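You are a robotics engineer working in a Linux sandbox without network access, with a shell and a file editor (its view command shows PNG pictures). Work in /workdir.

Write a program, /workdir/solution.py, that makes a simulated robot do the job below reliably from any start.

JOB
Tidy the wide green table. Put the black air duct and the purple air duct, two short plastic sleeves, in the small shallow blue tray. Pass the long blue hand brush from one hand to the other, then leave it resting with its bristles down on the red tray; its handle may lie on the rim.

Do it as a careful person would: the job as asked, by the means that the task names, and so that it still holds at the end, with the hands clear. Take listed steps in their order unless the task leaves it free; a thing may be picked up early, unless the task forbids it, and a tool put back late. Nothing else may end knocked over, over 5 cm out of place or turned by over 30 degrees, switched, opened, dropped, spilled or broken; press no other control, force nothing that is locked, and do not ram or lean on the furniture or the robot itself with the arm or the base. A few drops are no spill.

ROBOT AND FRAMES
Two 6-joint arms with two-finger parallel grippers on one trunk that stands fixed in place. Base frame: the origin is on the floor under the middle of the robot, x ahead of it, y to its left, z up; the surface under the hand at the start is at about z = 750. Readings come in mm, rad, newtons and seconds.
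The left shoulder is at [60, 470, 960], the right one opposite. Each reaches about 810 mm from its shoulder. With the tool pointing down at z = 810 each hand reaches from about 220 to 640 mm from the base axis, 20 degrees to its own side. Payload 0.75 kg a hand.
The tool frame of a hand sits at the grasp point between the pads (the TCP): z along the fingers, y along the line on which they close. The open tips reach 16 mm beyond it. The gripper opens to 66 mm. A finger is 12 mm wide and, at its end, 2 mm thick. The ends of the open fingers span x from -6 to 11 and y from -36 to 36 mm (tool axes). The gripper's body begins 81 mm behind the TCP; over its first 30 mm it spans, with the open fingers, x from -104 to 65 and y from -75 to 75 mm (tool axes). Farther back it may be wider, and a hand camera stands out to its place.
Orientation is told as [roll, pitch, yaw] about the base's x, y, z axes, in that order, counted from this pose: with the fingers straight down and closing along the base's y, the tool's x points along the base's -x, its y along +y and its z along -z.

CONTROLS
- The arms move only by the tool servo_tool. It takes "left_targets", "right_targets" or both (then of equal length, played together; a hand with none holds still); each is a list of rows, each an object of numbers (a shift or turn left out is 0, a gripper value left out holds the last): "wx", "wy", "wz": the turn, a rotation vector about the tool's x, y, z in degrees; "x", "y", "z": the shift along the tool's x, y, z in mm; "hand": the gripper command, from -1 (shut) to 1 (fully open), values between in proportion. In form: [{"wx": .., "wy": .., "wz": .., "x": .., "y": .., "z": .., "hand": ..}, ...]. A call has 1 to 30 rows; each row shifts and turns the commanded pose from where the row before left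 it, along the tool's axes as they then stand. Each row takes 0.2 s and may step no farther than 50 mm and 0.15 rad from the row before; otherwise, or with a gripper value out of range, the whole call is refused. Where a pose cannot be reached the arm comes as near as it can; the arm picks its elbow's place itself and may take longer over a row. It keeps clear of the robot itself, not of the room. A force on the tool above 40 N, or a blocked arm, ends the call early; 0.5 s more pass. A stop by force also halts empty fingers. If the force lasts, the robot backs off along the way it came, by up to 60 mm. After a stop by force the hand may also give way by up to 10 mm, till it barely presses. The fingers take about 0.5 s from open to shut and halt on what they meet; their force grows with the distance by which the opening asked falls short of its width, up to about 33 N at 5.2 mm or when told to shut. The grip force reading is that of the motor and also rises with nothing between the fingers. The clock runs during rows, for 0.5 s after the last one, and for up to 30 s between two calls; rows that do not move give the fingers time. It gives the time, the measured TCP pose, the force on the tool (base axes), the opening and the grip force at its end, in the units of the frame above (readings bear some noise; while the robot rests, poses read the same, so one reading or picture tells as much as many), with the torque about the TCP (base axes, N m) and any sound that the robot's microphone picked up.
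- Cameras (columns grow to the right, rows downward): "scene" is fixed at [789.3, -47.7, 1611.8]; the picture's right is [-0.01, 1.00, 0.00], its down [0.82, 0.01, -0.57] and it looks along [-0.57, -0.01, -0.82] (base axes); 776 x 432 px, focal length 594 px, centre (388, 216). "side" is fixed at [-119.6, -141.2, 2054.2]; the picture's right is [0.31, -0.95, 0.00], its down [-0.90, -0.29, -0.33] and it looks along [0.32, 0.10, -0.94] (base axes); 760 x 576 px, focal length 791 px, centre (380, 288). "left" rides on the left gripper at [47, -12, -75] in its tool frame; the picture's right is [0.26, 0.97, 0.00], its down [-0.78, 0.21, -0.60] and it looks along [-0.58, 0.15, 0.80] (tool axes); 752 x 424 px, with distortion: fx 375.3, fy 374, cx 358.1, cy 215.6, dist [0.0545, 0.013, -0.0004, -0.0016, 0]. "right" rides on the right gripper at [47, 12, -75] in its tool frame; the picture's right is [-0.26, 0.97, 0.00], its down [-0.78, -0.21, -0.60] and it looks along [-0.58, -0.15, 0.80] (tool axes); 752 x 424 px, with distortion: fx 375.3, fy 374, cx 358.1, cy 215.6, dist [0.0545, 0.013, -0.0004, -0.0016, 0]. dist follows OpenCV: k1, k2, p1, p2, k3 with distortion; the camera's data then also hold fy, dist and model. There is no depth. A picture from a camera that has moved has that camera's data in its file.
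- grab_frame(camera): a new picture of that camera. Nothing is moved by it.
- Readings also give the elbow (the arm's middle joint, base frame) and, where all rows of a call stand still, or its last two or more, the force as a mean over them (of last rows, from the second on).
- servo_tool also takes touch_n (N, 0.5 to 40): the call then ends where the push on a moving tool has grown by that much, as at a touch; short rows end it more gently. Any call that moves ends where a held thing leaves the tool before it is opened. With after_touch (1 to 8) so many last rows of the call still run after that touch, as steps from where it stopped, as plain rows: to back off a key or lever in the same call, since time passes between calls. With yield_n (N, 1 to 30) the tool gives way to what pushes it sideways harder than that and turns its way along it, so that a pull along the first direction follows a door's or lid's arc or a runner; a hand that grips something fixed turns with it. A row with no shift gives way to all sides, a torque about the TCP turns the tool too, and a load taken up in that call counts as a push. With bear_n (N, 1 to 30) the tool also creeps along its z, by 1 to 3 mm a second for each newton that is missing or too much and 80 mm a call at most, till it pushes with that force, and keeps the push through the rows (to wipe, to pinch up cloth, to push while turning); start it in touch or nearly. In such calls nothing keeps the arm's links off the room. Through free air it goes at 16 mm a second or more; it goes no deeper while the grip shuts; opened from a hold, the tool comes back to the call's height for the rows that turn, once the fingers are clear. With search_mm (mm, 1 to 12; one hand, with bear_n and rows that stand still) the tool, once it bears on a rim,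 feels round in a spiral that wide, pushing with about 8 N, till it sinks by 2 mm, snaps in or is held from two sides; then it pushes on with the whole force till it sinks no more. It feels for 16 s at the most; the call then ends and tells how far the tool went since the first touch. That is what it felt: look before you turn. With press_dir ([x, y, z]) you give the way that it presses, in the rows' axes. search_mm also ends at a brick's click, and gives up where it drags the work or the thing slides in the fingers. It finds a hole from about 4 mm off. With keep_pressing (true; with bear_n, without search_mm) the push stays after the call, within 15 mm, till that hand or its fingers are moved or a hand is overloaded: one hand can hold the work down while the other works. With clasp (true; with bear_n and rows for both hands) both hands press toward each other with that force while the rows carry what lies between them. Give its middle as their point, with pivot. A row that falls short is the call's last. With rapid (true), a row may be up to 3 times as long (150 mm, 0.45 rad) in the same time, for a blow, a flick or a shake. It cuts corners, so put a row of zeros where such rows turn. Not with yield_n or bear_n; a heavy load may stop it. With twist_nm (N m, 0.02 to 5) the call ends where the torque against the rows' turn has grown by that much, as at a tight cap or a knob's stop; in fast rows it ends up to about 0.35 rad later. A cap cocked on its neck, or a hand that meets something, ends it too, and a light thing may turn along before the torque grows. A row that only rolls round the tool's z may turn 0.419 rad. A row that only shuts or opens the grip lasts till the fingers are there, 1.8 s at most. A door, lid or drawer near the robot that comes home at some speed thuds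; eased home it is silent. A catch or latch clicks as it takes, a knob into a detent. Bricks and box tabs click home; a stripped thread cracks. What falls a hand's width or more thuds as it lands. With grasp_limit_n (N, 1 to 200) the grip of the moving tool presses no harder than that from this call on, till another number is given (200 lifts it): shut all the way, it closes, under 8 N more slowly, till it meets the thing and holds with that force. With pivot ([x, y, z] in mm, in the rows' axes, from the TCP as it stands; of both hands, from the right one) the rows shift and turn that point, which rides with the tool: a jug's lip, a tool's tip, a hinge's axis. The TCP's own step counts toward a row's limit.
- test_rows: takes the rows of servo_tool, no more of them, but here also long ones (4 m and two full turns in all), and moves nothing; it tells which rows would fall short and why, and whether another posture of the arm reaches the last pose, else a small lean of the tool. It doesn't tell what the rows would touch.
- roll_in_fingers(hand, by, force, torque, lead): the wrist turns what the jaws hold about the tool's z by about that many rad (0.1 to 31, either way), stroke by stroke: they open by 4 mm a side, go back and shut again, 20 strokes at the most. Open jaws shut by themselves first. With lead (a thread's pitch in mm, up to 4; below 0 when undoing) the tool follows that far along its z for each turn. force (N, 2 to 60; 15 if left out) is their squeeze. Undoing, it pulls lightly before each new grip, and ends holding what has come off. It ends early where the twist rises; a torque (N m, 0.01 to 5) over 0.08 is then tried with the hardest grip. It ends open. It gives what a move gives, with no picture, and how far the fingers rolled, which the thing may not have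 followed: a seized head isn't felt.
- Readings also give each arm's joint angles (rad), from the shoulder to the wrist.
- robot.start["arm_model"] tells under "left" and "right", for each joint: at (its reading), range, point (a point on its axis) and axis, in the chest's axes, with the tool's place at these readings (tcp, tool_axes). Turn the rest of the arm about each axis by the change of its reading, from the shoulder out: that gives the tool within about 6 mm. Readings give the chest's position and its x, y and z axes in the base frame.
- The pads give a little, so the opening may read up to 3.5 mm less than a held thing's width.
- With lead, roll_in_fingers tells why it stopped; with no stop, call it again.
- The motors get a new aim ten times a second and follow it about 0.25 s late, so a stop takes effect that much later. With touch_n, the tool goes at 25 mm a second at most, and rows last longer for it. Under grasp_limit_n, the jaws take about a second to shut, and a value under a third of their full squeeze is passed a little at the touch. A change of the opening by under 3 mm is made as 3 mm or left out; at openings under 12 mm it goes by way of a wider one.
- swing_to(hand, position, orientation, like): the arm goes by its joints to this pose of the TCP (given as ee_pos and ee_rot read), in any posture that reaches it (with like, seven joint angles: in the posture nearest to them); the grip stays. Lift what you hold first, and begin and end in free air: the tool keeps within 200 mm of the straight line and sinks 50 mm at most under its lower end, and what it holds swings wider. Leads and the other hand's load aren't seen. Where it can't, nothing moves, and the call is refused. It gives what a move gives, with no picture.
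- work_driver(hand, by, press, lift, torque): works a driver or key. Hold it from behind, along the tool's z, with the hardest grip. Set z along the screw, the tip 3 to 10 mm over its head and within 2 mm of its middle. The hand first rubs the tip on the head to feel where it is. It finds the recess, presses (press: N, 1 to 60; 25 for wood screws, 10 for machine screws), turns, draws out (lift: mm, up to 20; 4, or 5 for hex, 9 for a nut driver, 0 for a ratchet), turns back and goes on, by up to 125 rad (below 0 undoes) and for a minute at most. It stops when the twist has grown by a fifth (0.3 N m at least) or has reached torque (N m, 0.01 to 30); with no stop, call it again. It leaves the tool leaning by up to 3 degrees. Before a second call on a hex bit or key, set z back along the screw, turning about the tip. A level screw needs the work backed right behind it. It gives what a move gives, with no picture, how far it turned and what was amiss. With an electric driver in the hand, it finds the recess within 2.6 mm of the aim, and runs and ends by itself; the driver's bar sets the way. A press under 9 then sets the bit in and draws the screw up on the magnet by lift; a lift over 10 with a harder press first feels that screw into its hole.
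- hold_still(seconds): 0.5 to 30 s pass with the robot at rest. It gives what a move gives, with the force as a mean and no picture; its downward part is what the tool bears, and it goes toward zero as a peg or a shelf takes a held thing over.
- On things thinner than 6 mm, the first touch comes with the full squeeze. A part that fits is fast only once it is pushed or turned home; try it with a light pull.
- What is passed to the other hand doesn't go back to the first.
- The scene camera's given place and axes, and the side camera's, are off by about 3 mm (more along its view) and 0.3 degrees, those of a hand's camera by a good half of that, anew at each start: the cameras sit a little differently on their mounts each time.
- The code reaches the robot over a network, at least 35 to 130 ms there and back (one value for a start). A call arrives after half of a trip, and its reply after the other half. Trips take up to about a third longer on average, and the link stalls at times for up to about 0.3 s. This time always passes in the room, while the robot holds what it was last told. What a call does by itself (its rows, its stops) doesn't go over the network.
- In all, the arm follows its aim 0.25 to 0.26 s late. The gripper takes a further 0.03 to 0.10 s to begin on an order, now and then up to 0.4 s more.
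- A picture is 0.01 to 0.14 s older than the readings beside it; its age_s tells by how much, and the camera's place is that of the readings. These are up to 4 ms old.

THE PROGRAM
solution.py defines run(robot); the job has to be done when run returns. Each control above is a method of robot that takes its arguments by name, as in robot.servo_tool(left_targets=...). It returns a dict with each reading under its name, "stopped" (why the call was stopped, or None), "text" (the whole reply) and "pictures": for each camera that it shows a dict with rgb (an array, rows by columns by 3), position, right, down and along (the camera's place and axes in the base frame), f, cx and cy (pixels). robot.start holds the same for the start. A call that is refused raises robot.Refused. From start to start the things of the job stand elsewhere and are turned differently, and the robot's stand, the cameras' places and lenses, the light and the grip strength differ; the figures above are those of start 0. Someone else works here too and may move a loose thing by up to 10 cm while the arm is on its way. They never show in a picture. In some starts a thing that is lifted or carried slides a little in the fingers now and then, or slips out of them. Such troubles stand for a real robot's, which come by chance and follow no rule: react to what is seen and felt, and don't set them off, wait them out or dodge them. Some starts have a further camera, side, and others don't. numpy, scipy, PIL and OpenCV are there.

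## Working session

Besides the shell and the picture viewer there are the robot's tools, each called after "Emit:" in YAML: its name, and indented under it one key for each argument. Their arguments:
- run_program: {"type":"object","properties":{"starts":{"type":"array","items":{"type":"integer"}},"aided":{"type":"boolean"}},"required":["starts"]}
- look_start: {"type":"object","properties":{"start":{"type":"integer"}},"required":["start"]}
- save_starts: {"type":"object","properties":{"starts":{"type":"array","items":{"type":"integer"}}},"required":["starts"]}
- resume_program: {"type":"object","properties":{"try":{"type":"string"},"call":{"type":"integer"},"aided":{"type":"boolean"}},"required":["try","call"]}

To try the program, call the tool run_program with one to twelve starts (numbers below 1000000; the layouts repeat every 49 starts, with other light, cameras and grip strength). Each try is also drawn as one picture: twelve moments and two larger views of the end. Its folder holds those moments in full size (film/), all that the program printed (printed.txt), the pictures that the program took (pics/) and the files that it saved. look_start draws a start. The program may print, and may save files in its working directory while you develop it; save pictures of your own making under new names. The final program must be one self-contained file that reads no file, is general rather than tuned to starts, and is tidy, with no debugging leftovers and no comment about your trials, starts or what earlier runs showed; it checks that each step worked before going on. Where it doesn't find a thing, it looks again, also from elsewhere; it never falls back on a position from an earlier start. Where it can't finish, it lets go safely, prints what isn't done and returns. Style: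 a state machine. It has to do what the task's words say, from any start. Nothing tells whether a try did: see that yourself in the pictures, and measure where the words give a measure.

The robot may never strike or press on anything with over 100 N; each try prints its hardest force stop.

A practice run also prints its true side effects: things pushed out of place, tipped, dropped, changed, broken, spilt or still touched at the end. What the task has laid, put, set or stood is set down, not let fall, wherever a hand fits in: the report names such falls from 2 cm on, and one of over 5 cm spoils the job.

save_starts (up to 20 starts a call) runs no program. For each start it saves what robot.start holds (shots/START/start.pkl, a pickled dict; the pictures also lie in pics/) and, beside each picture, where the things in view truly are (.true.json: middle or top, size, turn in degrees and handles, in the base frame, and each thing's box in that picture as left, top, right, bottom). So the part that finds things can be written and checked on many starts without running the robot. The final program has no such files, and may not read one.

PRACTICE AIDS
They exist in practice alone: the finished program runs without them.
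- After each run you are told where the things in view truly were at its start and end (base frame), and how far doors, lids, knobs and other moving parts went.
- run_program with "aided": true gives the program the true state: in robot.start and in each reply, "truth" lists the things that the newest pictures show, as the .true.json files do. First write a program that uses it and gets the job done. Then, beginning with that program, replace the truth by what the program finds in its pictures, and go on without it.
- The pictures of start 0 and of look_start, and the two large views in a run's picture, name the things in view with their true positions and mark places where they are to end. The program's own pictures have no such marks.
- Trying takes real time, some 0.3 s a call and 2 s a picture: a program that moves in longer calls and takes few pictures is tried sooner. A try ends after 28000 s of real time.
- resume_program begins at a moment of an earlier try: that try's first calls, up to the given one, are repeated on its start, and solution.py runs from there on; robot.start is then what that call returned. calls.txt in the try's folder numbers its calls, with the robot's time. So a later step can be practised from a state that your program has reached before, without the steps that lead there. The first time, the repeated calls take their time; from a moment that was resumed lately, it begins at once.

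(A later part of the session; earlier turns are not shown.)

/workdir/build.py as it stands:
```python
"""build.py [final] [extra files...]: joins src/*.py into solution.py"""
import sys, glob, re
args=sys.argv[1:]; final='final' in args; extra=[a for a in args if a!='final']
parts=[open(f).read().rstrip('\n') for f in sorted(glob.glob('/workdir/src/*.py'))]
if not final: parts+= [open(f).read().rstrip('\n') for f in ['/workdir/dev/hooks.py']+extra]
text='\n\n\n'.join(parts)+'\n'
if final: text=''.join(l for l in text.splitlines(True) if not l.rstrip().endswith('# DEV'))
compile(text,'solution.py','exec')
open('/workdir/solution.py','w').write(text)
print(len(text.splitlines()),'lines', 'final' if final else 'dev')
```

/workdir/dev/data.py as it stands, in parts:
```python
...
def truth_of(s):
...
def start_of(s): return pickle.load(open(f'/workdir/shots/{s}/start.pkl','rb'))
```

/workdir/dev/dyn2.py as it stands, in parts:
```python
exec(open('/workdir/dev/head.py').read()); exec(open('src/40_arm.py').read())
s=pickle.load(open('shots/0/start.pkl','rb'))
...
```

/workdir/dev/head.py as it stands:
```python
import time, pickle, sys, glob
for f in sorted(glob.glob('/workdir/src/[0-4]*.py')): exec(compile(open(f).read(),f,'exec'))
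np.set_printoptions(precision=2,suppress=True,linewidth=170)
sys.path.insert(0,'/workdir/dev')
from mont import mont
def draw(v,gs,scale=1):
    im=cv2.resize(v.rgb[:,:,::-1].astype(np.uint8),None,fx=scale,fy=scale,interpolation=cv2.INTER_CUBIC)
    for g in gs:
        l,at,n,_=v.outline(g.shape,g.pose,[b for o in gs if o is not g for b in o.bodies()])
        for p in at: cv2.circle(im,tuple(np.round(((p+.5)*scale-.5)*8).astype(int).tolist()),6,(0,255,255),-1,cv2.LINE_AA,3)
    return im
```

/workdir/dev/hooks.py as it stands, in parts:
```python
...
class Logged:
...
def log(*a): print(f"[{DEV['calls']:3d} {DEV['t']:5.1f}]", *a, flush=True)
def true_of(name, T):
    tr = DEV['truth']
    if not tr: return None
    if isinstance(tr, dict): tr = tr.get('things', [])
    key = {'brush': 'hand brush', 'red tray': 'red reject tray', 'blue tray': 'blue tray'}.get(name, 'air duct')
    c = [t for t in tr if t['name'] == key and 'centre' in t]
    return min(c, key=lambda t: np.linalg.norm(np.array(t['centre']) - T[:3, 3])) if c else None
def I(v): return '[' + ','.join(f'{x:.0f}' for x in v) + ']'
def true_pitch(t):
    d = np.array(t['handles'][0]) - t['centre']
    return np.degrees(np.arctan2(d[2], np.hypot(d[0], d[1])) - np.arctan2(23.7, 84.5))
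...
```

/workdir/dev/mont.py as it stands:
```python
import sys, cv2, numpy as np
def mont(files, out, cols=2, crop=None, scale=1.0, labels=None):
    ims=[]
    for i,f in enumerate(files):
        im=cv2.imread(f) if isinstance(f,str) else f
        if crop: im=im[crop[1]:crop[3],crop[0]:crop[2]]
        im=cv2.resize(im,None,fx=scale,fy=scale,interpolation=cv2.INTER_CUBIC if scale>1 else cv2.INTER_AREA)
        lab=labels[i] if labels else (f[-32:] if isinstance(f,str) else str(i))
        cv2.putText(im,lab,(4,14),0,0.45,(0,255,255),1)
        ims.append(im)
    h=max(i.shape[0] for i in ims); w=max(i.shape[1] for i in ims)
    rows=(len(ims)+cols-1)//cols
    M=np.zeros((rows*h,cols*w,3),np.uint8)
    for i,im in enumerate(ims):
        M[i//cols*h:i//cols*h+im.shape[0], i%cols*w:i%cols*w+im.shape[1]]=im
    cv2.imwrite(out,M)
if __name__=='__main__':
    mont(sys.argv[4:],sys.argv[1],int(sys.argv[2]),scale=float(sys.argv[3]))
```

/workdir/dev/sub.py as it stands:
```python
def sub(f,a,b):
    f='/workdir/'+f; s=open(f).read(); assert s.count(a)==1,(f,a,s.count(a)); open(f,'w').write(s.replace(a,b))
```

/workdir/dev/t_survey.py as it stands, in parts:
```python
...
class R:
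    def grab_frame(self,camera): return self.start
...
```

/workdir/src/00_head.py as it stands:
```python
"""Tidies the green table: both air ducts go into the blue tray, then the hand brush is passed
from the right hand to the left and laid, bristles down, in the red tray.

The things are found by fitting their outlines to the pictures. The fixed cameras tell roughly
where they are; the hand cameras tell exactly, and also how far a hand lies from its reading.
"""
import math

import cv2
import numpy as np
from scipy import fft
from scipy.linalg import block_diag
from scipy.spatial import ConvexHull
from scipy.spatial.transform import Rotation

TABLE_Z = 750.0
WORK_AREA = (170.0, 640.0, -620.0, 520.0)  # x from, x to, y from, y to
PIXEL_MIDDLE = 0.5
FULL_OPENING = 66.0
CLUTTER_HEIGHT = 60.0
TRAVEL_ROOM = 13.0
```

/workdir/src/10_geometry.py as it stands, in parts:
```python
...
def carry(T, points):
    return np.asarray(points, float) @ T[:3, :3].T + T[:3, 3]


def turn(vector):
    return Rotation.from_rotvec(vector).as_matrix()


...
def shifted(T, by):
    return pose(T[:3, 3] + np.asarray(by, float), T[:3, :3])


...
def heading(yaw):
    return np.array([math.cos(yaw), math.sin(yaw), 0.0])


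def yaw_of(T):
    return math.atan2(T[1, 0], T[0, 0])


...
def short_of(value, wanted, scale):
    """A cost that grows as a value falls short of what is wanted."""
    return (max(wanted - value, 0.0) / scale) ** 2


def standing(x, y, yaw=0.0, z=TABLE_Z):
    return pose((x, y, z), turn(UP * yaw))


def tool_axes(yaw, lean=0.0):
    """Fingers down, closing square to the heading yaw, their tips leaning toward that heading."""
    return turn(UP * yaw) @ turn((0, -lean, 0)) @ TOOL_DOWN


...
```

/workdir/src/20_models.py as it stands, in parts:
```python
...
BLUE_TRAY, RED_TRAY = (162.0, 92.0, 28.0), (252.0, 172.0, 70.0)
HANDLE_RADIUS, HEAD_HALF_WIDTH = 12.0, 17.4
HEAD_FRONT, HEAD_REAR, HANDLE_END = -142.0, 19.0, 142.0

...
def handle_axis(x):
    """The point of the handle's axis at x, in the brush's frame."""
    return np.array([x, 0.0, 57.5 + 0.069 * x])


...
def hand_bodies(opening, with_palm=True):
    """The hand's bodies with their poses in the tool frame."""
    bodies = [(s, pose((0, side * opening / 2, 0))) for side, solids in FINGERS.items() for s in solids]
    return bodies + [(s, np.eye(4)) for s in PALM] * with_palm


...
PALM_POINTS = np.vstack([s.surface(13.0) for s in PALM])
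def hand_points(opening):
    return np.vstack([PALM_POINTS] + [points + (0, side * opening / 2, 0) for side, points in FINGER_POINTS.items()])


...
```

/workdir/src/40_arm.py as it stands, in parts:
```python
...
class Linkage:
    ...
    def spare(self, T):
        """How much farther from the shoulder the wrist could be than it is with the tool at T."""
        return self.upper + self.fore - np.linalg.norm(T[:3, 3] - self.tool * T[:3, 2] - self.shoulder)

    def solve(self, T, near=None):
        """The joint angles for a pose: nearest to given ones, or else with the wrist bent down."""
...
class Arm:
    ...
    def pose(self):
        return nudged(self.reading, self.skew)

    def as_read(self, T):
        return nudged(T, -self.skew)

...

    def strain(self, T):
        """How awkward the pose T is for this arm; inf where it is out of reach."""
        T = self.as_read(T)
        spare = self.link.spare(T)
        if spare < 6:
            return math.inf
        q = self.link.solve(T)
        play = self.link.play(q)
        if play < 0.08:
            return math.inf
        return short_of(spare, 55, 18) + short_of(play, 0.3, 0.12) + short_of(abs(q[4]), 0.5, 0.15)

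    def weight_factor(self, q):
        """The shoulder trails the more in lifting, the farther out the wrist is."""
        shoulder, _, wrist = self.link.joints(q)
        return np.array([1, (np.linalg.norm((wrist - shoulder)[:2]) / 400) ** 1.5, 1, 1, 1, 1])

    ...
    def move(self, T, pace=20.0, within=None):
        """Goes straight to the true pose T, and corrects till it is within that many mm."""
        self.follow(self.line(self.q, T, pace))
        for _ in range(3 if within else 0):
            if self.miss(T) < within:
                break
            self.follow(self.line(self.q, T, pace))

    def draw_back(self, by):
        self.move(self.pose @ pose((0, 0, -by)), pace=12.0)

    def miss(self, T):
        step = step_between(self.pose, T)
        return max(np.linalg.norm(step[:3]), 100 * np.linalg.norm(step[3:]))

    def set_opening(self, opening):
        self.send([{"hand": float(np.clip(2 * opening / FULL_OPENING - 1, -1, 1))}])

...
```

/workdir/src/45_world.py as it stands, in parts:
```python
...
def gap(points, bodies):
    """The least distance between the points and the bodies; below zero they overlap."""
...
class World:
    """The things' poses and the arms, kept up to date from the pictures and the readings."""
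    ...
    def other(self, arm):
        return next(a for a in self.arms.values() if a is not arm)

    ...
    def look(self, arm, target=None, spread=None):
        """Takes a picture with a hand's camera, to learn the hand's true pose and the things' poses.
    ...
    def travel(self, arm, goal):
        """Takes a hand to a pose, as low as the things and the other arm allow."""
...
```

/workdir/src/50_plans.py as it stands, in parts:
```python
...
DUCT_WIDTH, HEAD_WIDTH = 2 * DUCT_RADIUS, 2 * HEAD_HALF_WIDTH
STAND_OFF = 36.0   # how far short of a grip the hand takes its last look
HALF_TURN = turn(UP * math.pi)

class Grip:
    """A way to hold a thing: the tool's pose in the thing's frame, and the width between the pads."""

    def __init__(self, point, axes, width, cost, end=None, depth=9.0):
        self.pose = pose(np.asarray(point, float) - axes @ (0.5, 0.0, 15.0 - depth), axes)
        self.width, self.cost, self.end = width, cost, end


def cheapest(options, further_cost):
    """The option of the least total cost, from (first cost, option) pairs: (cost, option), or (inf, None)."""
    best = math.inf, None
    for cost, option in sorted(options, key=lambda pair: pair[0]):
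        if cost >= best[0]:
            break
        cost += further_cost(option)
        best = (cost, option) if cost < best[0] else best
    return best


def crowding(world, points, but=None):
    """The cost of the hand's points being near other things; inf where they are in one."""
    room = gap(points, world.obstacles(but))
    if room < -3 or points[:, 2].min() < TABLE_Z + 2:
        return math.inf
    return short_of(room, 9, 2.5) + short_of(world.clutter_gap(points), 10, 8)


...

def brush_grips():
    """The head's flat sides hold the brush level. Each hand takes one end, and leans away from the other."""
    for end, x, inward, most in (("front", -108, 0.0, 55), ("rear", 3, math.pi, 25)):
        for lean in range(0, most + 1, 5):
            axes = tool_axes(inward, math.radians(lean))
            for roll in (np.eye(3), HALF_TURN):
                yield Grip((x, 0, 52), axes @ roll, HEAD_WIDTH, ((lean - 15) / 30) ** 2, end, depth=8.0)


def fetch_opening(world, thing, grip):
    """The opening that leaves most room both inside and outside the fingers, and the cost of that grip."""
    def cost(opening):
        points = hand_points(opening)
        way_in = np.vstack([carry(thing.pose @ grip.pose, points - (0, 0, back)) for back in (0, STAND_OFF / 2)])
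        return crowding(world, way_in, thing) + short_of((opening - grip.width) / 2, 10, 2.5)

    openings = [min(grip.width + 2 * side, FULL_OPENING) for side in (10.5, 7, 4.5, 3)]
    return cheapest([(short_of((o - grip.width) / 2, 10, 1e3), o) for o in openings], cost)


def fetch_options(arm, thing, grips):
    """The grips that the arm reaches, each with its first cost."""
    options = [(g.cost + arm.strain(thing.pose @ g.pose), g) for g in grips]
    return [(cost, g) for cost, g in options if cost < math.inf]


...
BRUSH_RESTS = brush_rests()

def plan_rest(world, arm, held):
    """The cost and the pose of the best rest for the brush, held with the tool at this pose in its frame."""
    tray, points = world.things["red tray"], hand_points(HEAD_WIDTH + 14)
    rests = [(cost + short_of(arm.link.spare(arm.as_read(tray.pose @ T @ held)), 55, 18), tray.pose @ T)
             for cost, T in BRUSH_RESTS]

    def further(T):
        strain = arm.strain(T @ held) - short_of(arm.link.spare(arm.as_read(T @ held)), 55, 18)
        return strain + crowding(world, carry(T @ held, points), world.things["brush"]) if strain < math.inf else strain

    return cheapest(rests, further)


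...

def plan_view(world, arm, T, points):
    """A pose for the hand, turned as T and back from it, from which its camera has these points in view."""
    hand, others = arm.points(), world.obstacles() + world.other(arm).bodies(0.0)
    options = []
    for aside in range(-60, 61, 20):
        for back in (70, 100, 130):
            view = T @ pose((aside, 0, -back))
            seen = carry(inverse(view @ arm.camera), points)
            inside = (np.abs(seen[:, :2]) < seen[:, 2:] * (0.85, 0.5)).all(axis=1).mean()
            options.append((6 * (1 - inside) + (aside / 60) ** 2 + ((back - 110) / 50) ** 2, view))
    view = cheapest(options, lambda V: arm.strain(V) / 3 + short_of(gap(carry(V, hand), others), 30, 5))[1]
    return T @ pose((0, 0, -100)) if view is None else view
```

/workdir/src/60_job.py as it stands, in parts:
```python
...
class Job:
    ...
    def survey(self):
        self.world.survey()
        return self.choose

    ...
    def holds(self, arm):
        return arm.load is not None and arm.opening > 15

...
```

```bash
cd /workdir && cat > /tmp/exp4.py <<'E'
def run(robot):
    robot=Logged(robot)
    World.debug=World.debug_route=lambda *a,**k:None
    w=World(robot); w.survey()
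    R,L=w.arms['right'],w.arms['left']; b=w.things['brush']
    log(L.link.upper,L.link.fore,L.link.tool,L.link.shoulder)
    w.travel(R,pose((330,-430,1000),tool_axes(0.2)))
    def trial(A,x,lean,depth,flip=False):
        G=Grip(handle_axis(x),tool_axes(math.pi,math.radians(lean))@(HALF_TURN if flip else np.eye(3)),24,0,depth=depth).pose
        room=gap(carry(G,PALM_POINTS),[(s,np.eye(4),0) for s in b.shape.solids])
        w.travel(A,b.pose@G@pose((0,0,-90)))
        w.look(A,b); A.set_opening(46)
        A.move(b.pose@G@pose((0,0,-25-depth))); w.look(A,b)
        A.move(b.pose@G,pace=10,within=2.5)
        A.set_opening(0)
        T0=A.pose; P0=b.pose
        A.move(shifted(T0,(0,0,90)),pace=12); robot.hold_still(seconds=2)
        robot.grab_frame(camera='scene'); t=true_of('brush',b.pose)
        A.move(shifted(T0,(0,70,90)),pace=24);A.move(shifted(T0,(0,0,90)),pace=24)
        robot.grab_frame(camera='scene'); t2=true_of('brush',b.pose)
        log(x,lean,depth,flip,'room %.0f'%room,'open',A.opening,'pitch %.1f %.1f'%(true_pitch(t),true_pitch(t2)),t2['tilt'],t2['centre'])
        A.move(shifted(T0,(0,0,-1)),pace=8); A.set_opening(46)
        A.move(A.pose@pose((0,0,-50-depth)),pace=20)
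    for a in ((40,30,12),(45,35,14),(50,40,14),(55,42,14),(60,48,14),(40,38,14,True),(50,45,14,True)):
        try: trial(L,*a)
        except Stopped: L.set_opening(50); L.draw_back(60)
    # stretched arm in free air
    for spare in (50,35,25,15,8):
        T=pose((400,-100,930),tool_axes(-1.1,math.radians(45)))
        while L.link.spare(T)>spare: T=shifted(T,heading(-1.05))
        out=[]
        try:
            L.move(T,pace=20)
            for d in (-12,-40,-70,-40,0):
                P=shifted(T,(0,0,d))
                while L.link.spare(P)<spare: P=shifted(P,-heading(-1.05))
                L.move(P,pace=8)
                out.append(I(robot.hold_still(seconds=0.5)['left_ft_force'])+'m%.0f'%L.miss(P))
        except Stopped: out.append('STOP')
        log(spare,*out)
E
python3 build.py /tmp/exp4.py
```

```text
1519 lines dev
```

Emit:
run_program:
  starts: [7]
  aided: true

```text
start 7: the program ran to its end; ended at 234 s after 174 calls; force stops 0; side effects: none; picture: runs/012_start7/film.png
truly, at the start (base frame, mm): air duct middle [479.0, 91.0, 763.0], turned -75.0 degrees; blue tray middle [456.0, 197.0, 764.0], turned 172.0 degrees; air duct middle [476.0, 2.0, 763.0], turned 154.0 degrees; hand brush middle [301.0, -128.0, 789.0], turned -86.0 degrees; red reject tray middle [475.0, -200.0, 785.0], turned -90.0 degrees; fan power button middle [576.0, 195.0, 773.0], slid to -0.0 (shut 0.0, open 2.0); battery cell middle [595.0, 147.0, 768.0], turned -90.0 degrees; fan housing middle [595.0, 190.0, 774.0], turned -90.0 degrees; fan housing middle [589.0, -70.0, 774.0], turned -95.0 degrees; air duct middle [670.0, 150.0, 763.0], turned -90.0 degrees; motor shaft middle [672.0, -5.0, 780.0], turned to 0.0 degrees (shut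 0.0, open 360.0); handle cover middle [598.0, 336.0, 760.0], turned -6.0 degrees; impeller middle [672.0, 255.0, 789.0], turned -90.0 degrees; motor core middle [672.0, -5.0, 764.0], turned -90.0 degrees; cell spring middle [583.0, -146.0, 764.0], slid to -0.0 (shut 0.0, open 3.0); handle cover middle [601.0, 336.0, 754.0], turned -3.0 degrees
truly, at the end (base frame, mm): air duct middle [479.0, 91.0, 763.0], turned -75.0 degrees; blue tray middle [456.0, 197.0, 764.0], turned 172.0 degrees; air duct middle [476.0, 2.0, 763.0], turned 154.0 degrees; hand brush middle [318.0, -137.0, 789.0], turned -91.0 degrees; red reject tray middle [475.0, -200.0, 785.0], turned -90.0 degrees; cell spring middle [583.0, -146.0, 764.0], slid to -0.0 (shut 0.0, open 3.0); fan housing middle [589.0, -70.0, 774.0], turned -95.0 degrees; trim ring middle [600.0, -309.0, 816.0], turned -90.0 degrees; air duct middle [600.0, -306.0, 799.0], turned -90.0 degrees; impeller middle [600.0, -306.0, 797.0], turned -90.0 degrees; impeller middle [655.0, -160.0, 757.0], turned -90.0 degrees; fan power button middle [581.0, -356.0, 773.0], slid to -0.0 (shut 0.0, open 2.0); hand fan middle [600.0, -361.0, 774.0], turned -90.0 degrees; air duct middle [692.0, -85.0, 763.0], turned -90.0 degrees; trim ring middle [695.0, -308.0, 816.0], turned -90.0 degrees; motor shaft middle [672.0, -5.0, 780.0], turned to 0.0 degrees (shut 0.0, open 360.0)
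truly, parts that move: fan power button slides from 0 (shut) to 2 (open) mm: -0 at the start, -0 to -0 on the way, -0 at the end; motor shaft turns from 0 (shut) to 360 (open) degrees: 0 at the start, 0 to 0 on the way, 0 at the end; cell spring slides from 0 (shut) to 3 (open) mm: -0 at the start, -0 to -0 on the way, -0 at the end
[  2   0.0] 305.87973126704554 300.0486127280045 199.71301910491457 [ 60.1 470.1 959.8]
[ 16  22.5] 40 30 12 False room 12 open 21.4 pitch 0.9 0.3 0 [304.0, -127.0, 874.0]
[ 32  42.3] 45 35 14 False room 4 open 21.4 pitch 1.5 2.1 2 [309.0, -128.0, 872.0]
[ 48  62.3] 50 40 14 False room 1 open 21.4 pitch 0.7 0.7 1 [312.0, -128.0, 872.0]
[ 65  82.6] 55 42 14 False room 4 open 21.4 pitch 0.7 0.7 1 [314.0, -128.0, 870.0]
[ 81 102.3] 60 48 14 False room 2 open 21.4 pitch 3.6 3.4 3 [318.0, -130.0, 871.0]
[ 99 131.5] 40 38 14 True room 11 open 21.4 pitch 12.1 12.1 12 [318.0, -129.0, 865.0]
[115 150.9] 50 45 14 True room 10 open 21.4 pitch 5.0 5.0 5 [314.0, -131.0, 868.0]
[130 178.2] 50 [1,-3,6]m2 [-0,-1,6]m1 [2,-1,6]m2 [2,-0,-9]m3 [13,-16,-3]m1
[141 191.8] 35 [-1,3,4]m4 [3,-2,5]m1 [1,-3,6]m1 [3,-6,-8]m6 [3,-3,-7]m1
[152 205.5] 25 [-0,-1,5]m3 [1,-3,6]m1 [3,-3,5]m1 [2,-2,-7]m2 [-1,-1,-8]m1
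[163 219.8] 15 [21,-31,-1]m1 [2,-2,5]m4 [1,-4,6]m1 [2,-2,-8]m2 [3,-4,-8]m2
[174 234.0] 8 [12,-19,-3]m2 [-18,26,0]m1 [2,-4,5]m5 [1,-1,-8]m8 [-2,4,-7]m7
```

```bash
cd /workdir && cat dev/cal2.py | head -70; for d in runs/010_start1 runs/010_start2 runs/010_start8; do echo $d; grep -oE "pic [0-9]+  [lr]\[[^ ]*" $d/log.txt | sed 's/pic //' | paste -sd' ' ; done
```

```text
exec(open('/workdir/dev/head.py').read()); exec(open('dev/shapes0.py').read())
sys.path.insert(0,'dev'); from mont import mont
from scipy.spatial import cKDTree
L=pickle.load(open('runs/004_start0/log.pkl','rb'))
L=L[:9]+L[11:-1]+[g for h,r,g in pickle.load(open('runs/005_start0/log.pkl','rb'))[1]]
s=pickle.load(open('shots/0/start.pkl','rb'))
CT={h:inverse(View(s['pictures'][h]).pose)@pose(s[h+'_ee_pos'],Rotation.from_euler('xyz',s[h+'_ee_rot']).as_matrix()@TOOL_DOWN) for h in('left','right')}
P=dict(P0,h_len=158.,h_z0=43.,h_z1=57.,**{f'g_h{i}':10. for i in range(7)})
if len(sys.argv)>1: P=pickle.load(open('dev/P.pkl','rb'))
base=dict(black=(325,70,0),purple=(412,55,0),blue=(391,182,20),red=(425,-200,90),brush=(310,-139,90))
for k in base:
    for a in 'xyw': P.setdefault(f'p_{k}_{a}',0.)
def PO(P,k): b=base[k]; return standing(b[0]+P[f'p_{k}_x'],b[1]+P[f'p_{k}_y'],np.radians(b[2]+P[f'p_{k}_w']))
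SH={k:make(P,k) for k in base}
views=[]
for i,g in enumerate(L):
    h=list(g['pictures'])[0]; v=View(g['pictures'][h]); v.h=h; v.read=v.pose
    v.riding=[(f,CT[h]@pose((0,sg*33,0)),2.) for f,sg in zip(FING,(1,-1))]
    gs=[Guess(SH[k],PO(P,k),[.1,.1,.01,1e-4,1e-4,.001]) for k in base]
    align(v,gs,0.12); fit(v,gs,[8,8,8,.05,.05,.05],(16,12,8,5,3,3)); views.append(v)
own={'d':['black','purple'],'b':['blue'],'r':['red'],'h':['brush'],'g':['brush']}
names=[n for n in P if n!='g_s0' and not(n[:3] in('p_b','p_p') and n[-1]=='w' and n[2:7] in('black','purpl'))]
for it,reach in enumerate((7,7,6,5,4,3,3)):
    SH={k:make(P,k) for k in base}
    gs={k:Guess(SH[k],PO(P,k),np.ones(6)) for k in base}
    M=[]
    for vi,v in enumerate(views):
        for k,g in gs.items():
            l,at,n=v.outline(g.shape,g.pose,[b for o in gs.values() if o is not g for b in o.bodies()])
            if len(l)<3: continue
            off,cl=v.edges(g.shape.colour,at,n,reach); ok=cl>.5
            if ok.sum()>2: M.append((vi,k,l[ok],at[ok],n[ok],-off[ok]))
    N=len(names)+6*len(views); rows=sum(len(m[5]) for m in M); J=np.zeros((rows,N)); r=np.concatenate([m[5] for m in M])
    st=np.cumsum([0]+[len(m[5]) for m in M])
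    for j,nm in enumerate(names):
        Q=dict(P); Q[nm]+=0.2
        for k in ([nm.split('_')[1]] if nm[0]=='p' else own[nm[0]]):
            sh=SH[k] if nm[0]=='p' else make(Q,k)
            for mi,(vi,kk,l,at,n,_) in enumerate(M):
                if kk!=k: continue
                v=views[vi]; T=PO(Q,k)
                o=sh.outline(carry(inverse(T),v.pose[:3,3]))[:,0]
                d,ix=cKDTree(o).query(l); dd=((v.project(carry(T,o[ix]))-at)*n).sum(1)/0.2
                J[st[mi]:st[mi+1],j]=np.where((d<2.5)&(np.abs(dd)<8),dd,0)
    for mi,(vi,k,l,at,n,_) in enumerate(M):
        v=views[vi]; w=carry(PO(P,k),l)
        sl=np.stack([((v.project(w+0.1*e)-at)*n).sum(1)*10 for e in np.eye(3)],1)
        J[st[mi]:st[mi+1],len(names)+6*vi:len(names)+6*vi+6]=-np.c_[sl,np.cross(w-v.pose[:3,3],sl)]
    w=1/(1+(r/(reach*.4))**2)**2
    H=J.T@(J*w[:,None]); g=-J.T@(w*r)
    for j,nm in enumerate(names):
        H[j,j]+=3
        if nm[0]=='p' or nm in('h_x0','g_end','b_ex','r_ex'): H[j,j]+=60; g[j]-=60*(P[nm]-P0.get(nm,0))
    H[len(names):,len(names):]+=np.diag(np.tile([.1,.1,.1,100,100,100],len(views)))
    d=np.linalg.solve(H,g)
    for j,nm in enumerate(names): P[nm]+=d[j]
    for vi,v in enumerate(views): v.pose=nudged(v.pose,d[len(names)+6*vi:][:6])
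    print(it,np.median(np.abs(r)).round(2),rows)
print({k:round(float(x),1) for k,x in P.items()})
pickle.dump(P,open('dev/P.pkl','wb'))
SH={k:make(P,k) for k in base}; gs=[Guess(SH[k],PO(P,k),np.ones(6)) for k in base]
for v in views:
    d=step_between(v.read@CT[v.h],v.pose@CT[v.h]); print(v.h,(v.read@CT[v.h])[:3,3].round(),d[:3].round(1),np.degrees(d[3:]).round(1))
mont([draw(views[i],gs) for i in (19,21,24,26,27,28)],'dev/m1.png',2)
runs/010_start1
3  l[278,67,874]sk[-1,-0,1][-2,-1,-3] 4  l[290,51,818]sk[-0,-0,-0][-2,-1,-3] 5  l[287,55,799]sk[-1,-1,0][-2,-1,-3] 6  l[287,52,774]sk[-1,-1,1][-2,-1,-3] 7  l[291,155,816]sk[0,-2,2][-2,-1,-3] 8  l[298,155,826]sk[-0,-3,2][-2,-1,-3] 9  l[390,202,870]sk[-0,-0,1][-1,-1,-3] 10  l[403,182,818]sk[-0,-0,1][-2,-1,-3] 11  l[402,181,801]sk[-0,-1,2][-2,-1,-3] 12  l[403,183,773]sk[-0,-1,1][-1,-2,-3] 13  l[291,221,816]sk[-1,-1,1][-2,-1,-3] 14  l[296,219,825]sk[-1,-1,2][-1,-1,-3] 15  r[242,-281,916]sk[-1,4,0][2,2,-0] 16  r[238,-236,850]sk[-1,3,1][2,2,-1] 17  r[239,-238,834]sk[-1,3,1][2,2,-1] 18  r[240,-243,810]sk[-1,3,1][2,1,-1] 19  r[345,-52,900]sk[1,4,3][1,1,-0] 20  l[347,74,1012]sk[2,-0,4][-1,-2,-2] 21  l[343,87,925]sk[2,1,3][-1,-2,-2] 22  l[345,75,914]sk[1,1,3][-0,-2,-2] 23  l[346,60,890]sk[1,1,3][-0,-2,-2] 24  l[361,-135,898]sk[-1,-1,6][-1,-2,-2] 25  l[364,-106,870]sk[-1,-1,6][-1,-2,-2]
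runs/010_start2
3  l[388,100,870]sk[-3,5,-3][-2,3,-3] 4  l[402,74,818]sk[-2,5,-5][-1,3,-3] 5  l[323,79,874]sk[-2,6,-4][-1,3,-3] 6  l[322,57,816]sk[-1,7,-3][-1,3,-3] 7  l[320,56,800]sk[-1,5,-3][-0,3,-3] 8  l[319,55,773]sk[-1,5,-3][0,3,-3] 9  l[400,245,817]sk[-3,2,-3][-1,3,-2] 10  l[400,251,824]sk[-3,3,-4][-1,3,-2] 11  l[365,12,865]sk[-2,4,-3][0,2,-3] 12  l[377,-19,814]sk[-1,4,-3][0,2,-2] 13  l[378,-22,799]sk[-1,3,-3][0,2,-2] 14  l[382,-24,773]sk[-1,3,-3][0,2,-2] 15  l[391,185,817]sk[-2,4,-4][0,2,-2] 16  l[383,190,825]sk[-2,4,-4][0,2,-2] 17  l[287,-164,900]sk[3,5,-2][0,1,-2] 18  l[278,-175,838]sk[3,4,-3][-0,1,-2] 19  l[276,-186,829]sk[2,3,-3][-1,2,-2] 20  l[277,-201,808]sk[2,3,-3][-1,2,-2] 21  l[392,8,899]sk[2,3,-3][-1,2,-2] 22  r[392,-82,1006]sk[-0,-0,-2][1,1,1] 23  r[393,-125,941]sk[-1,-3,-3][1,1,1] 24  r[394,-118,923]sk[-1,-3,-4][2,1,1] 25  r[394,-112,899]sk[-1,-3,-4][2,1,1] 26  r[422,-201,901]sk[-2,-4,-6][1,1,1] 27  r[429,-187,879]sk[-2,-2,-6][1,1,1]
runs/010_start8
3  l[287,75,877]sk[-7,-2,4][-1,1,1] 4  l[303,63,812]sk[-6,-3,2][-2,0,1] 5  l[304,62,798]sk[-6,-3,2][-1,1,1] 6  l[304,64,773]sk[-6,-3,2][-1,1,1] 7  l[445,251,814]sk[-7,-1,1][-1,1,1] 8  l[443,248,826]sk[-7,-1,2][-1,-0,1] 9  l[458,79,860]sk[-8,0,3][-2,0,1] 10  l[489,52,811]sk[-8,-0,2][-2,0,1] 11  l[494,46,797]sk[-8,-0,3][-2,0,1] 12  l[499,42,770]sk[-8,-1,3][-2,-0,1] 13  l[410,300,817]sk[-8,-1,-0][-2,-0,1] 14  l[396,288,823]sk[-9,-1,-0][-2,-0,1] 15  l[348,-7,882]sk[-7,-1,4][-2,0,1] 16  l[348,-55,846]sk[-7,-1,5][-1,1,1] 17  l[346,-64,829]sk[-7,-1,5][-2,1,1] 18  l[346,-77,808]sk[-7,-1,5][-2,1,1] 19  l[435,63,898]sk[-6,-0,4][-1,1,1] 20  r[432,-46,1003]sk[-4,5,-0][1,1,0] 21  r[433,-78,935]sk[-4,4,-1][1,1,0] 22  r[435,-62,922]sk[-5,4,-1][1,1,0] 23  r[435,-51,897]sk[-5,4,-1][1,1,0] 24  r[468,-248,898]sk[-3,3,-0][1,1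,0] 25  r[470,-262,874]sk[-4,2,-1][1,0,-0]
```

```bash
cd /workdir && python3 dev/mont.py /tmp/m.png 2 0.9 runs/010_start9/dbg_019.jpg runs/010_start9/dbg_020.jpg runs/010_start9/dbg_021.jpg runs/010_start9/dbg_024.jpg
```

```text
(no output)
```

View /tmp/m.png

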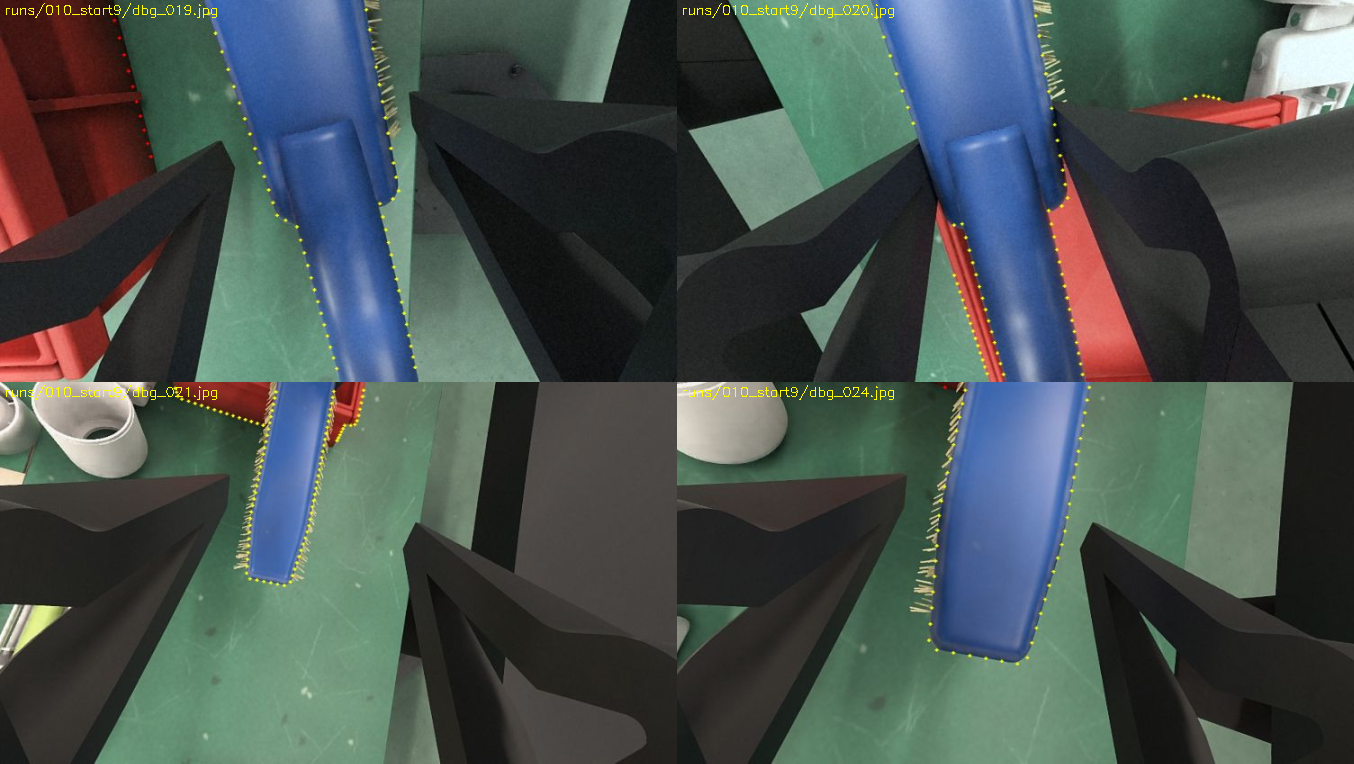

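```bash
cd /workdir && cp -r src /tmp/src_ctx2 && python3 - <<'E'
import re
s=open('src/50_plans.py').read()
a=s.index('def brush_grips():'); b=s.index('def fetch_opening')
s=s[:a]+'''def brush_grips():
    """Each hand takes one end of the brush and leans away from the other.

    The head's flat sides hold it the better, the nearer to its balance point. In a grip on the
    neck the handle's end bears against the hand; that grip may come from the side, too.
    """
    grips = []
    for end, inward, places, leans in (("front", 0.0, (-115, -95, -75, -55), range(0, 61, 10)),
                                       ("rear", math.pi, (5, -15, -35), (0, 11, 22))):
        for x, lean, roll in product(places, leans, (np.eye(3), HALF_TURN)):
            cost = ((x - BRUSH_BALANCE) / 48) ** 4 + ((lean - 15) / 30) ** 2
            grips.append(Grip((x, 0, 52), tool_axes(inward, math.radians(lean)) @ roll, HEAD_WIDTH, cost, end))
    for (x, lean), tilt in product(((40, 30), (50, 39), (60, 47)), (0, -15, 15, -30, 30, -72, 72, -88, 88)):
        axes = turn((math.radians(tilt), 0, 0)) @ tool_axes(math.pi, math.radians(lean))
        grips.append(Grip(handle_axis(x), axes, 2 * HANDLE_RADIUS, 3 + abs(tilt) / 10, "rear"))
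    return grips


BRUSH_GRIPS = brush_grips()


'''+s[b:]
s=s.replace("end=None, depth=9.0):","end=None, depth=13.0):")
s=s.replace('''def cheapest(options, further_cost):
    """The option of the least total cost, from (first cost, option) pairs: (cost, option), or (inf, None)."""
    best = math.inf, None
    for cost, option in sorted(options, key=lambda pair: pair[0]):
        if cost >= best[0]:
            break
        cost += further_cost(option)
        best = (cost, option) if cost < best[0] else best
    return best
''','''def cheapest(options, further_cost, limit=MOST_COST):
    """The option of the least total cost, from (first cost, option) pairs: (cost, option), or (inf, None)."""
    best = math.inf, None
    for cost, option in sorted(options, key=lambda pair: pair[0]):
        if cost >= limit:
            break
        cost += further_cost(option)
        if cost < limit:
            best, limit = (cost, option), cost
    return best
''')
s=s.replace("STAND_OFF = 36.0 ","MOST_COST = 70.0   # a plan that costs more is not worth trying\nSTAND_OFF = 36.0 ")
s=s.replace("if room < -3 or","if room < -5 or")
a=s.index('def plan_rest('); b=s.index('def plan_view(')
s=s[:a]+'''def plan_rest(world, arm, held, width):
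    """The cost and the pose of the best rest for the brush, held with the tool at this pose in its frame."""
    costs, poses = zip(*BRUSH_RESTS)
    poses, points = world.things["red tray"].pose @ np.array(poses), hand_points(width + 14)

    def further(T):
        strain = arm.twist(T @ held)
        return strain + crowding(world, carry(T @ held, points), world.things["brush"]) if strain < math.inf else strain

    return cheapest(zip(costs + arm.stretch(poses @ held), poses), further)


def hands_apart(giving, taking):
    """The cost of the two hands being near each other, at these poses in the brush's frame."""
    if abs(giving[0, 3] - taking[0, 3]) < 50:
        return math.inf
    room = gap(carry(taking, hand_points(HEAD_WIDTH + 22)),
               [(s, giving @ T, 0.0) for s, T in hand_bodies(HEAD_WIDTH + 22)])
    return math.inf if room < 15 else short_of(room, 35, 10)


def plan_meeting(world, holds):
    """The cost and the pose of the brush where two hands meet; holds tells the tool's pose on it for each arm."""
    tray = world.things["red tray"].pose
    left, right = (holds[world.arms[side]] for side in ("left", "right"))
    toward_left = math.pi / 2 if left[0, 3] > right[0, 3] else -math.pi / 2
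    steps = np.array(list(product((-60, -30, 0, 30), (-80, -40, 0, 40, 80), (-0.3, 0, 0.3))))
    poses = np.array([standing(tray[0, 3] - 35 + x, tray[1, 3] + 150 + y, toward_left + yaw, MEETING_Z)
                      for x, y, yaw in steps])
    costs = ((steps / (50, 70, 0.4)) ** 2).sum(1) + sum(arm.stretch(poses @ G) for arm, G in holds.items())
    return cheapest(zip(costs, poses), lambda T: sum(arm.twist(T @ G @ pose((0, 0, -back))) / 2
                                                     for arm, G in holds.items() for back in (0, 70)), 30.0)


def laying_costs(world, arm):
    """Tells for a grip what it would cost this hand to lay the brush down with it."""
    return cache(lambda grip: plan_rest(world, arm, grip.pose, grip.width)[0])


def plan_taking(world, giver, held, laying, limit=MOST_COST):
    """The cost and the grip for the hand that takes the brush from the giver's tool at this pose on it."""
    def further(grip):
        cost = laying(grip)
        cost += hands_apart(held, grip.pose) if cost < limit else 0
        return cost + (plan_meeting(world, {giver: held, world.other(giver): grip.pose})[0] if cost < limit else 0)

    return cheapest([(g.cost, g) for g in BRUSH_GRIPS if (g.end == "rear") == (g.pose[0, 3] > held[0, 3])],
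                    further, limit)


def plan_brush_fetch(world, giver, limit):
    """The cost and the grip with which this hand picks the brush up for the other to take over and lay down."""
    brush, laying = world.things["brush"], laying_costs(world, world.other(giver))
    least = {end: cheapest([(g.cost, g) for g in BRUSH_GRIPS if g.end != end], laying, limit)[0]
             for end in ("front", "rear")}

    def further(grip):
        cost = fetch_opening(world, brush, grip)[0] - least[grip.end]
        return cost + (plan_taking(world, giver, grip.pose, laying, limit)[0] if cost < math.inf else 0)

    return cheapest([(cost + least[g.end], g) for cost, g in fetch_options(giver, brush, BRUSH_GRIPS)], further, limit)


'''+s[b:]
s=s.replace("HALF_TURN = turn","MEETING_Z = TABLE_Z + RED_TRAY[2] + 25\nHALF_TURN = turn")
open('src/50_plans.py','w').write(s)

exec(open('dev/sub.py').read())
sub('src/00_head.py','import math\n','import math\nfrom functools import cache\nfrom itertools import product\n')
sub('src/20_models.py','HEAD_FRONT, HEAD_REAR, HANDLE_END = -142.0, 19.0, 142.0','HEAD_FRONT, BRUSH_BALANCE, HEAD_REAR, HANDLE_END = -142.0, -35.0, 19.0, 142.0')
sub('src/40_arm.py','''        return self.upper + self.fore - np.linalg.norm(T[:3, 3] - self.tool * T[:3, 2] - self.shoulder)
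''','''        wrist = T[..., :3, 3] - self.tool * T[..., :3, 2]
        return self.upper + self.fore - np.linalg.norm(wrist - self.shoulder, axis=-1)
''')
s=open('src/40_arm.py').read()
a=s.index('    def strain(self, T):'); b=s.index('    def weight_factor')
s=s[:a]+'''    def stretch(self, T):
        """The cost of reaching as far as T, one pose or many; inf where it is too far."""
        spare = self.link.spare(T - pose(self.skew[:3]) + np.eye(4))
        return np.where(spare < 8, math.inf, short_of(spare, 65, 15))

    def twist(self, T):
        """The cost of the joints' angles at T; inf where one is at its limit."""
        q = self.link.solve(self.as_read(T))
        play = self.link.play(q)
        return math.inf if play < 0.08 else short_of(play, 0.3, 0.12) + short_of(abs(q[4]), 0.5, 0.15)

    def strain(self, T):
        stretch = float(self.stretch(T))
        return stretch + (self.twist(T) if stretch < math.inf else 0)

'''+s[b:]
open('src/40_arm.py','w').write(s)
sub('src/10_geometry.py','return (max(wanted - value, 0.0) / scale) ** 2','return (np.maximum(wanted - value, 0.0) / scale) ** 2')
E
python3 --version
cat > dev/t_plan.py <<'E'
exec(open('/workdir/dev/head.py').read())
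exec(open('/workdir/src/50_plans.py').read())
from data import *
World.debug=lambda *a:None
class R: pass
def desc(g): 
    if g is None: return 'None'
    z=g.pose[:3,2]; fl='F' if g.pose[0,0]*(1 if g.end=='front' else -1)>0 else 'N'
    return f"{g.pose[0,3]:.0f}{g.end[0]}{np.degrees(np.arcsin(abs(z[0]))):.0f}{fl}"+(f"r{np.degrees(np.arctan2(z[1],-z[2])):.0f}" if abs(z[1])>.01 else '')
def world_of(s):
    t=truth_of(s); r=R(); r.start=start_of(s); w=World(r)
    for n,k in (('red tray','red'),('blue tray','blue'),('brush','brush')): w.things[n].pose=standing(*t[k]['centre'][:2],np.radians(t[k]['yaw'])+np.pi)
    for n,a in zip(('black duct','purple duct'),(-33,33)): w.things[n].pose=w.things['blue tray'].pose@standing(a,0,0,4)
    return w
if __name__=='__main__':
  for s in eval(sys.argv[1]):
    w=world_of(s); line=f'{s}: '; t0=time.time(); b=w.things['brush']
    for giver in w.arms.values():
        c,g=plan_brush_fetch(w,giver,MOST_COST); line+=f"{giver.side[0]} {c:.1f}"
        if g:
            tk=w.other(giver); _,g2=plan_taking(w,giver,g.pose,laying_costs(w,tk)); _,T=plan_rest(w,tk,g2.pose,g2.width); fc,o=fetch_opening(w,b,g)
            line+=f" {desc(g)} c{fc:.0f} sp{giver.link.spare(b.pose@g.pose):.0f}>{desc(g2)} sp{tk.link.spare(T@g2.pose):.0f} y{np.degrees(yaw_of(T)):.0f}"
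        line+=' | '
    print(line,f'{time.time()-t0:.0f}s',flush=True)
E
export OMP_NUM_THREADS=1 OPENBLAS_NUM_THREADS=1; (python3 dev/t_plan.py "range(0,25)" > /tmp/a.txt & python3 dev/t_plan.py "range(25,49)" > /tmp/b.txt; wait); cat /tmp/a.txt /tmp/b.txt
```

```text
Python 3.13.15
0: l 15.6 41r30Nr-30 c7 sp110>-56f30F sp68 y-90 | r 30.8 41r30Nr-15 c11 sp91>-97f40F sp39 y-75 |  19s
1: l 19.7 61r47Nr15 c14 sp60>-56f10F sp225 y90 | r 6.5 -95f20N c0 sp395>51r39N sp62 y90 |  9s
2: l 23.5 -117f40F c5 sp25>-14r11F sp146 y90 | r 12.0 -56f10F c0 sp271>61r47Nr-15 sp43 y105 |  4s
3: l 27.6 -56f30F c23 sp58>41r30N sp272 y-90 | r 12.9 41r30N c3 sp383>-97f40F sp53 y-83 |  24s
4: l inf | r 12.0 -56f10F c0 sp296>61r47Nr-15 sp43 y105 |  3s
5: l 5.3 61r47Nr-15 c0 sp67>-56f10F sp174 y90 | r inf |  1s
6: l 14.4 41r30Nr-30 c7 sp62>-56f30F sp104 y-90 | r 40.7 -56f10F c29 sp289>61r47Nr-15 sp43 y105 |  8s
7: l 4.3 51r39N c0 sp126>-56f20F sp154 y90 | r 8.6 -56f10F c0 sp251>61r47Nr-15 sp51 y112 |  4s
8: l 19.9 -116f60N c9 sp125>-15r22N sp151 y-90 | r 20.8 -56f0F c12 sp160>61r47Nr-15 sp51 y112 |  9s
9: l 5.6 51r39Nr15 c0 sp82>-56f20F sp218 y90 | r 12.0 -56f10F c0 sp308>61r47Nr-15 sp43 y105 |  5s
10: l 4.2 -56f30N c0 sp72>51r39N sp234 y-90 | r 5.9 -56f10F c0 sp175>61r47N sp55 y90 |  13s
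11: l 21.5 -97f40F c8 sp25>-14r22F sp90 y90 | r 5.9 -56f10F c0 sp245>61r47N sp55 y90 |  6s
12: l 14.4 41r30Nr-30 c7 sp62>-56f30F sp104 y-90 | r 40.7 -56f10F c29 sp289>61r47Nr-15 sp43 y105 |  9s
13: l 3.7 51r39N c0 sp93>-56f20F sp154 y90 | r 8.6 -56f10F c0 sp263>61r47Nr-15 sp51 y112 |  4s
14: l 16.4 41r30Nr-15 c11 sp112>-56f30F sp258 y90 | r 25.2 51r39N c15 sp60>-97f40F sp54 y-83 |  20s
15: l 13.9 -96f30F c8 sp47>6r22F sp109 y90 | r 5.0 -76f10F c0 sp227>51r39N sp62 y90 |  12s
16: l 3.8 51r39N c0 sp106>-56f20F sp154 y90 | r 8.6 -56f10F c0 sp240>61r47Nr-15 sp52 y112 |  4s
17: l 4.2 -77f40F c2 sp63>6r22F sp76 y90 | r 5.9 -56f10F c0 sp231>61r47N sp55 y90 |  7s
18: l 5.5 41r30Nr-15 c0 sp89>-56f30F sp68 y-90 | r 5.9 -56f10F c0 sp290>61r47N sp55 y90 |  5s
19: l 8.3 61r47N c1 sp42>-56f10F sp205 y90 | r 12.0 -56f10F c0 sp353>61r47Nr-15 sp43 y105 |  4s
20: l 2.7 6r22F c0 sp102>-77f40F sp228 y90 | r 6.0 -56f10F c0 sp224>61r47N sp54 y90 |  16s
21: l 14.4 41r30Nr-30 c7 sp63>-56f30F sp104 y-90 | r 40.7 -56f10F c29 sp289>61r47Nr-15 sp43 y105 |  8s
22: l inf | r 11.2 -56f0F c4 sp375>61r47N sp53 y97 |  6s
23: l 4.1 51r39N c0 sp102>-56f30F sp101 y90 | r 8.5 -56f30F c0 sp242>61r47Nr-15 sp62 y112 |  4s
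24: l 5.2 51r39Nr15 c0 sp153>-56f20F sp243 y90 | r 10.3 -76f0F c5 sp272>51r39N sp62 y90 |  19s
25: l 17.5 61r47N c13 sp201>-56f10F sp195 y90 | r 27.1 41r30N c20 sp47>-76f30F sp56 y-75 |  24s
26: l 10.8 61r47Nr15 c6 sp79>-56f10F sp250 y90 | r 10.1 -56f0F c3 sp349>61r47N sp52 y97 |  7s
27: l 22.3 -97f40F c13 sp34>-14r22F sp90 y90 | r 6.0 -56f10F c0 sp233>61r47N sp54 y90 |  6s
28: l 3.0 -77f40F c0 sp105>6r22F sp159 y-90 | r 8.6 -56f10F c0 sp151>61r47Nr-15 sp51 y112 |  7s
29: l 11.3 51r39Nr72 c0 sp183>-56f10F sp225 y90 | r 6.3 -76f20F c2 sp260>51r39N sp62 y90 |  20s
30: l 3.7 6r22F c0 sp64>-77f40F sp179 y90 | r 8.6 -56f10F c0 sp205>61r47Nr-15 sp51 y112 |  9s
31: l 14.1 61r47N c9 sp51>-56f10F sp249 y90 | r 15.2 -56f0F c8 sp374>61r47N sp52 y97 |  7s
32: l 33.5 -116f30F c24 sp52>-14r22F sp160 y90 | r 27.1 -96f10F c18 sp239>61r47N sp52 y97 |  10s
33: l 15.6 41r30Nr-30 c7 sp110>-56f30F sp68 y-90 | r 30.9 41r30Nr-15 c11 sp92>-97f40F sp39 y-75 |  19s
34: l 6.8 41r30N c3 sp89>-56f30F sp258 y90 | r 12.3 41r30N c3 sp119>-97f40F sp54 y-83 |  13s
35: l 5.2 51r39Nr15 c0 sp185>-56f20F sp243 y90 | r 8.3 -76f0F c3 sp236>51r39N sp62 y90 |  22s
36: l 6.8 41r30N c3 sp76>-56f30F sp258 y90 | r 9.4 6r11F c2 sp216>-97f40F sp53 y-83 |  12s
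37: l 5.5 41r30N c2 sp64>-56f30F sp258 y90 | r 7.4 6r11F c0 sp220>-97f40F sp53 y-83 |  11s
38: l inf | r inf |  1s
39: l 4.6 61r47N c1 sp93>-56f10F sp205 y90 | r 14.2 -56f0F c2 sp281>61r47Nr-15 sp43 y105 |  6s
40: l 24.5 61r47Nr72 c13 sp104>-55f10N sp264 y90 | r 31.1 51r39Nr15 c23 sp64>-77f40F sp55 y-90 |  9s
41: l 10.3 41r30Nr30 c3 sp135>-56f30F sp235 y90 | r 8.4 -76f20F c4 sp313>41r30N sp64 y97 |  20s
42: l 5.5 -97f40F c1 sp57>-14r22F sp90 y90 | r 5.9 -56f10F c0 sp251>61r47N sp55 y90 |  5s
43: l 3.1 6r22F c0 sp72>-77f40F sp227 y90 | r 5.9 -56f10F c0 sp245>61r47N sp55 y90 |  11s
44: l 32.7 -97f50F c23 sp39>-14r11F sp146 y90 | r 12.0 -56f10F c0 sp298>61r47Nr-15 sp43 y105 |  4s
45: l 16.3 61r47Nr-15 c9 sp194>-56f10F sp155 y90 | r 22.6 41r30Nr-15 c11 sp45>-77f40F sp49 y-83 |  19s
46: l 2.7 6r22F c0 sp56>-77f40F sp212 y90 | r 3.9 -56f10F c0 sp266>51r39N sp64 y90 |  9s
47: l 39.9 -96f30F c27 sp25>6r22F sp109 y90 | r 7.5 6r11F c0 sp374>-97f40F sp53 y-83 |  11s
48: l 3.9 6r22F c0 sp52>-77f40F sp179 y90 | r 8.6 -56f10F c0 sp227>61r47Nr-15 sp51 y112 |  8s
```

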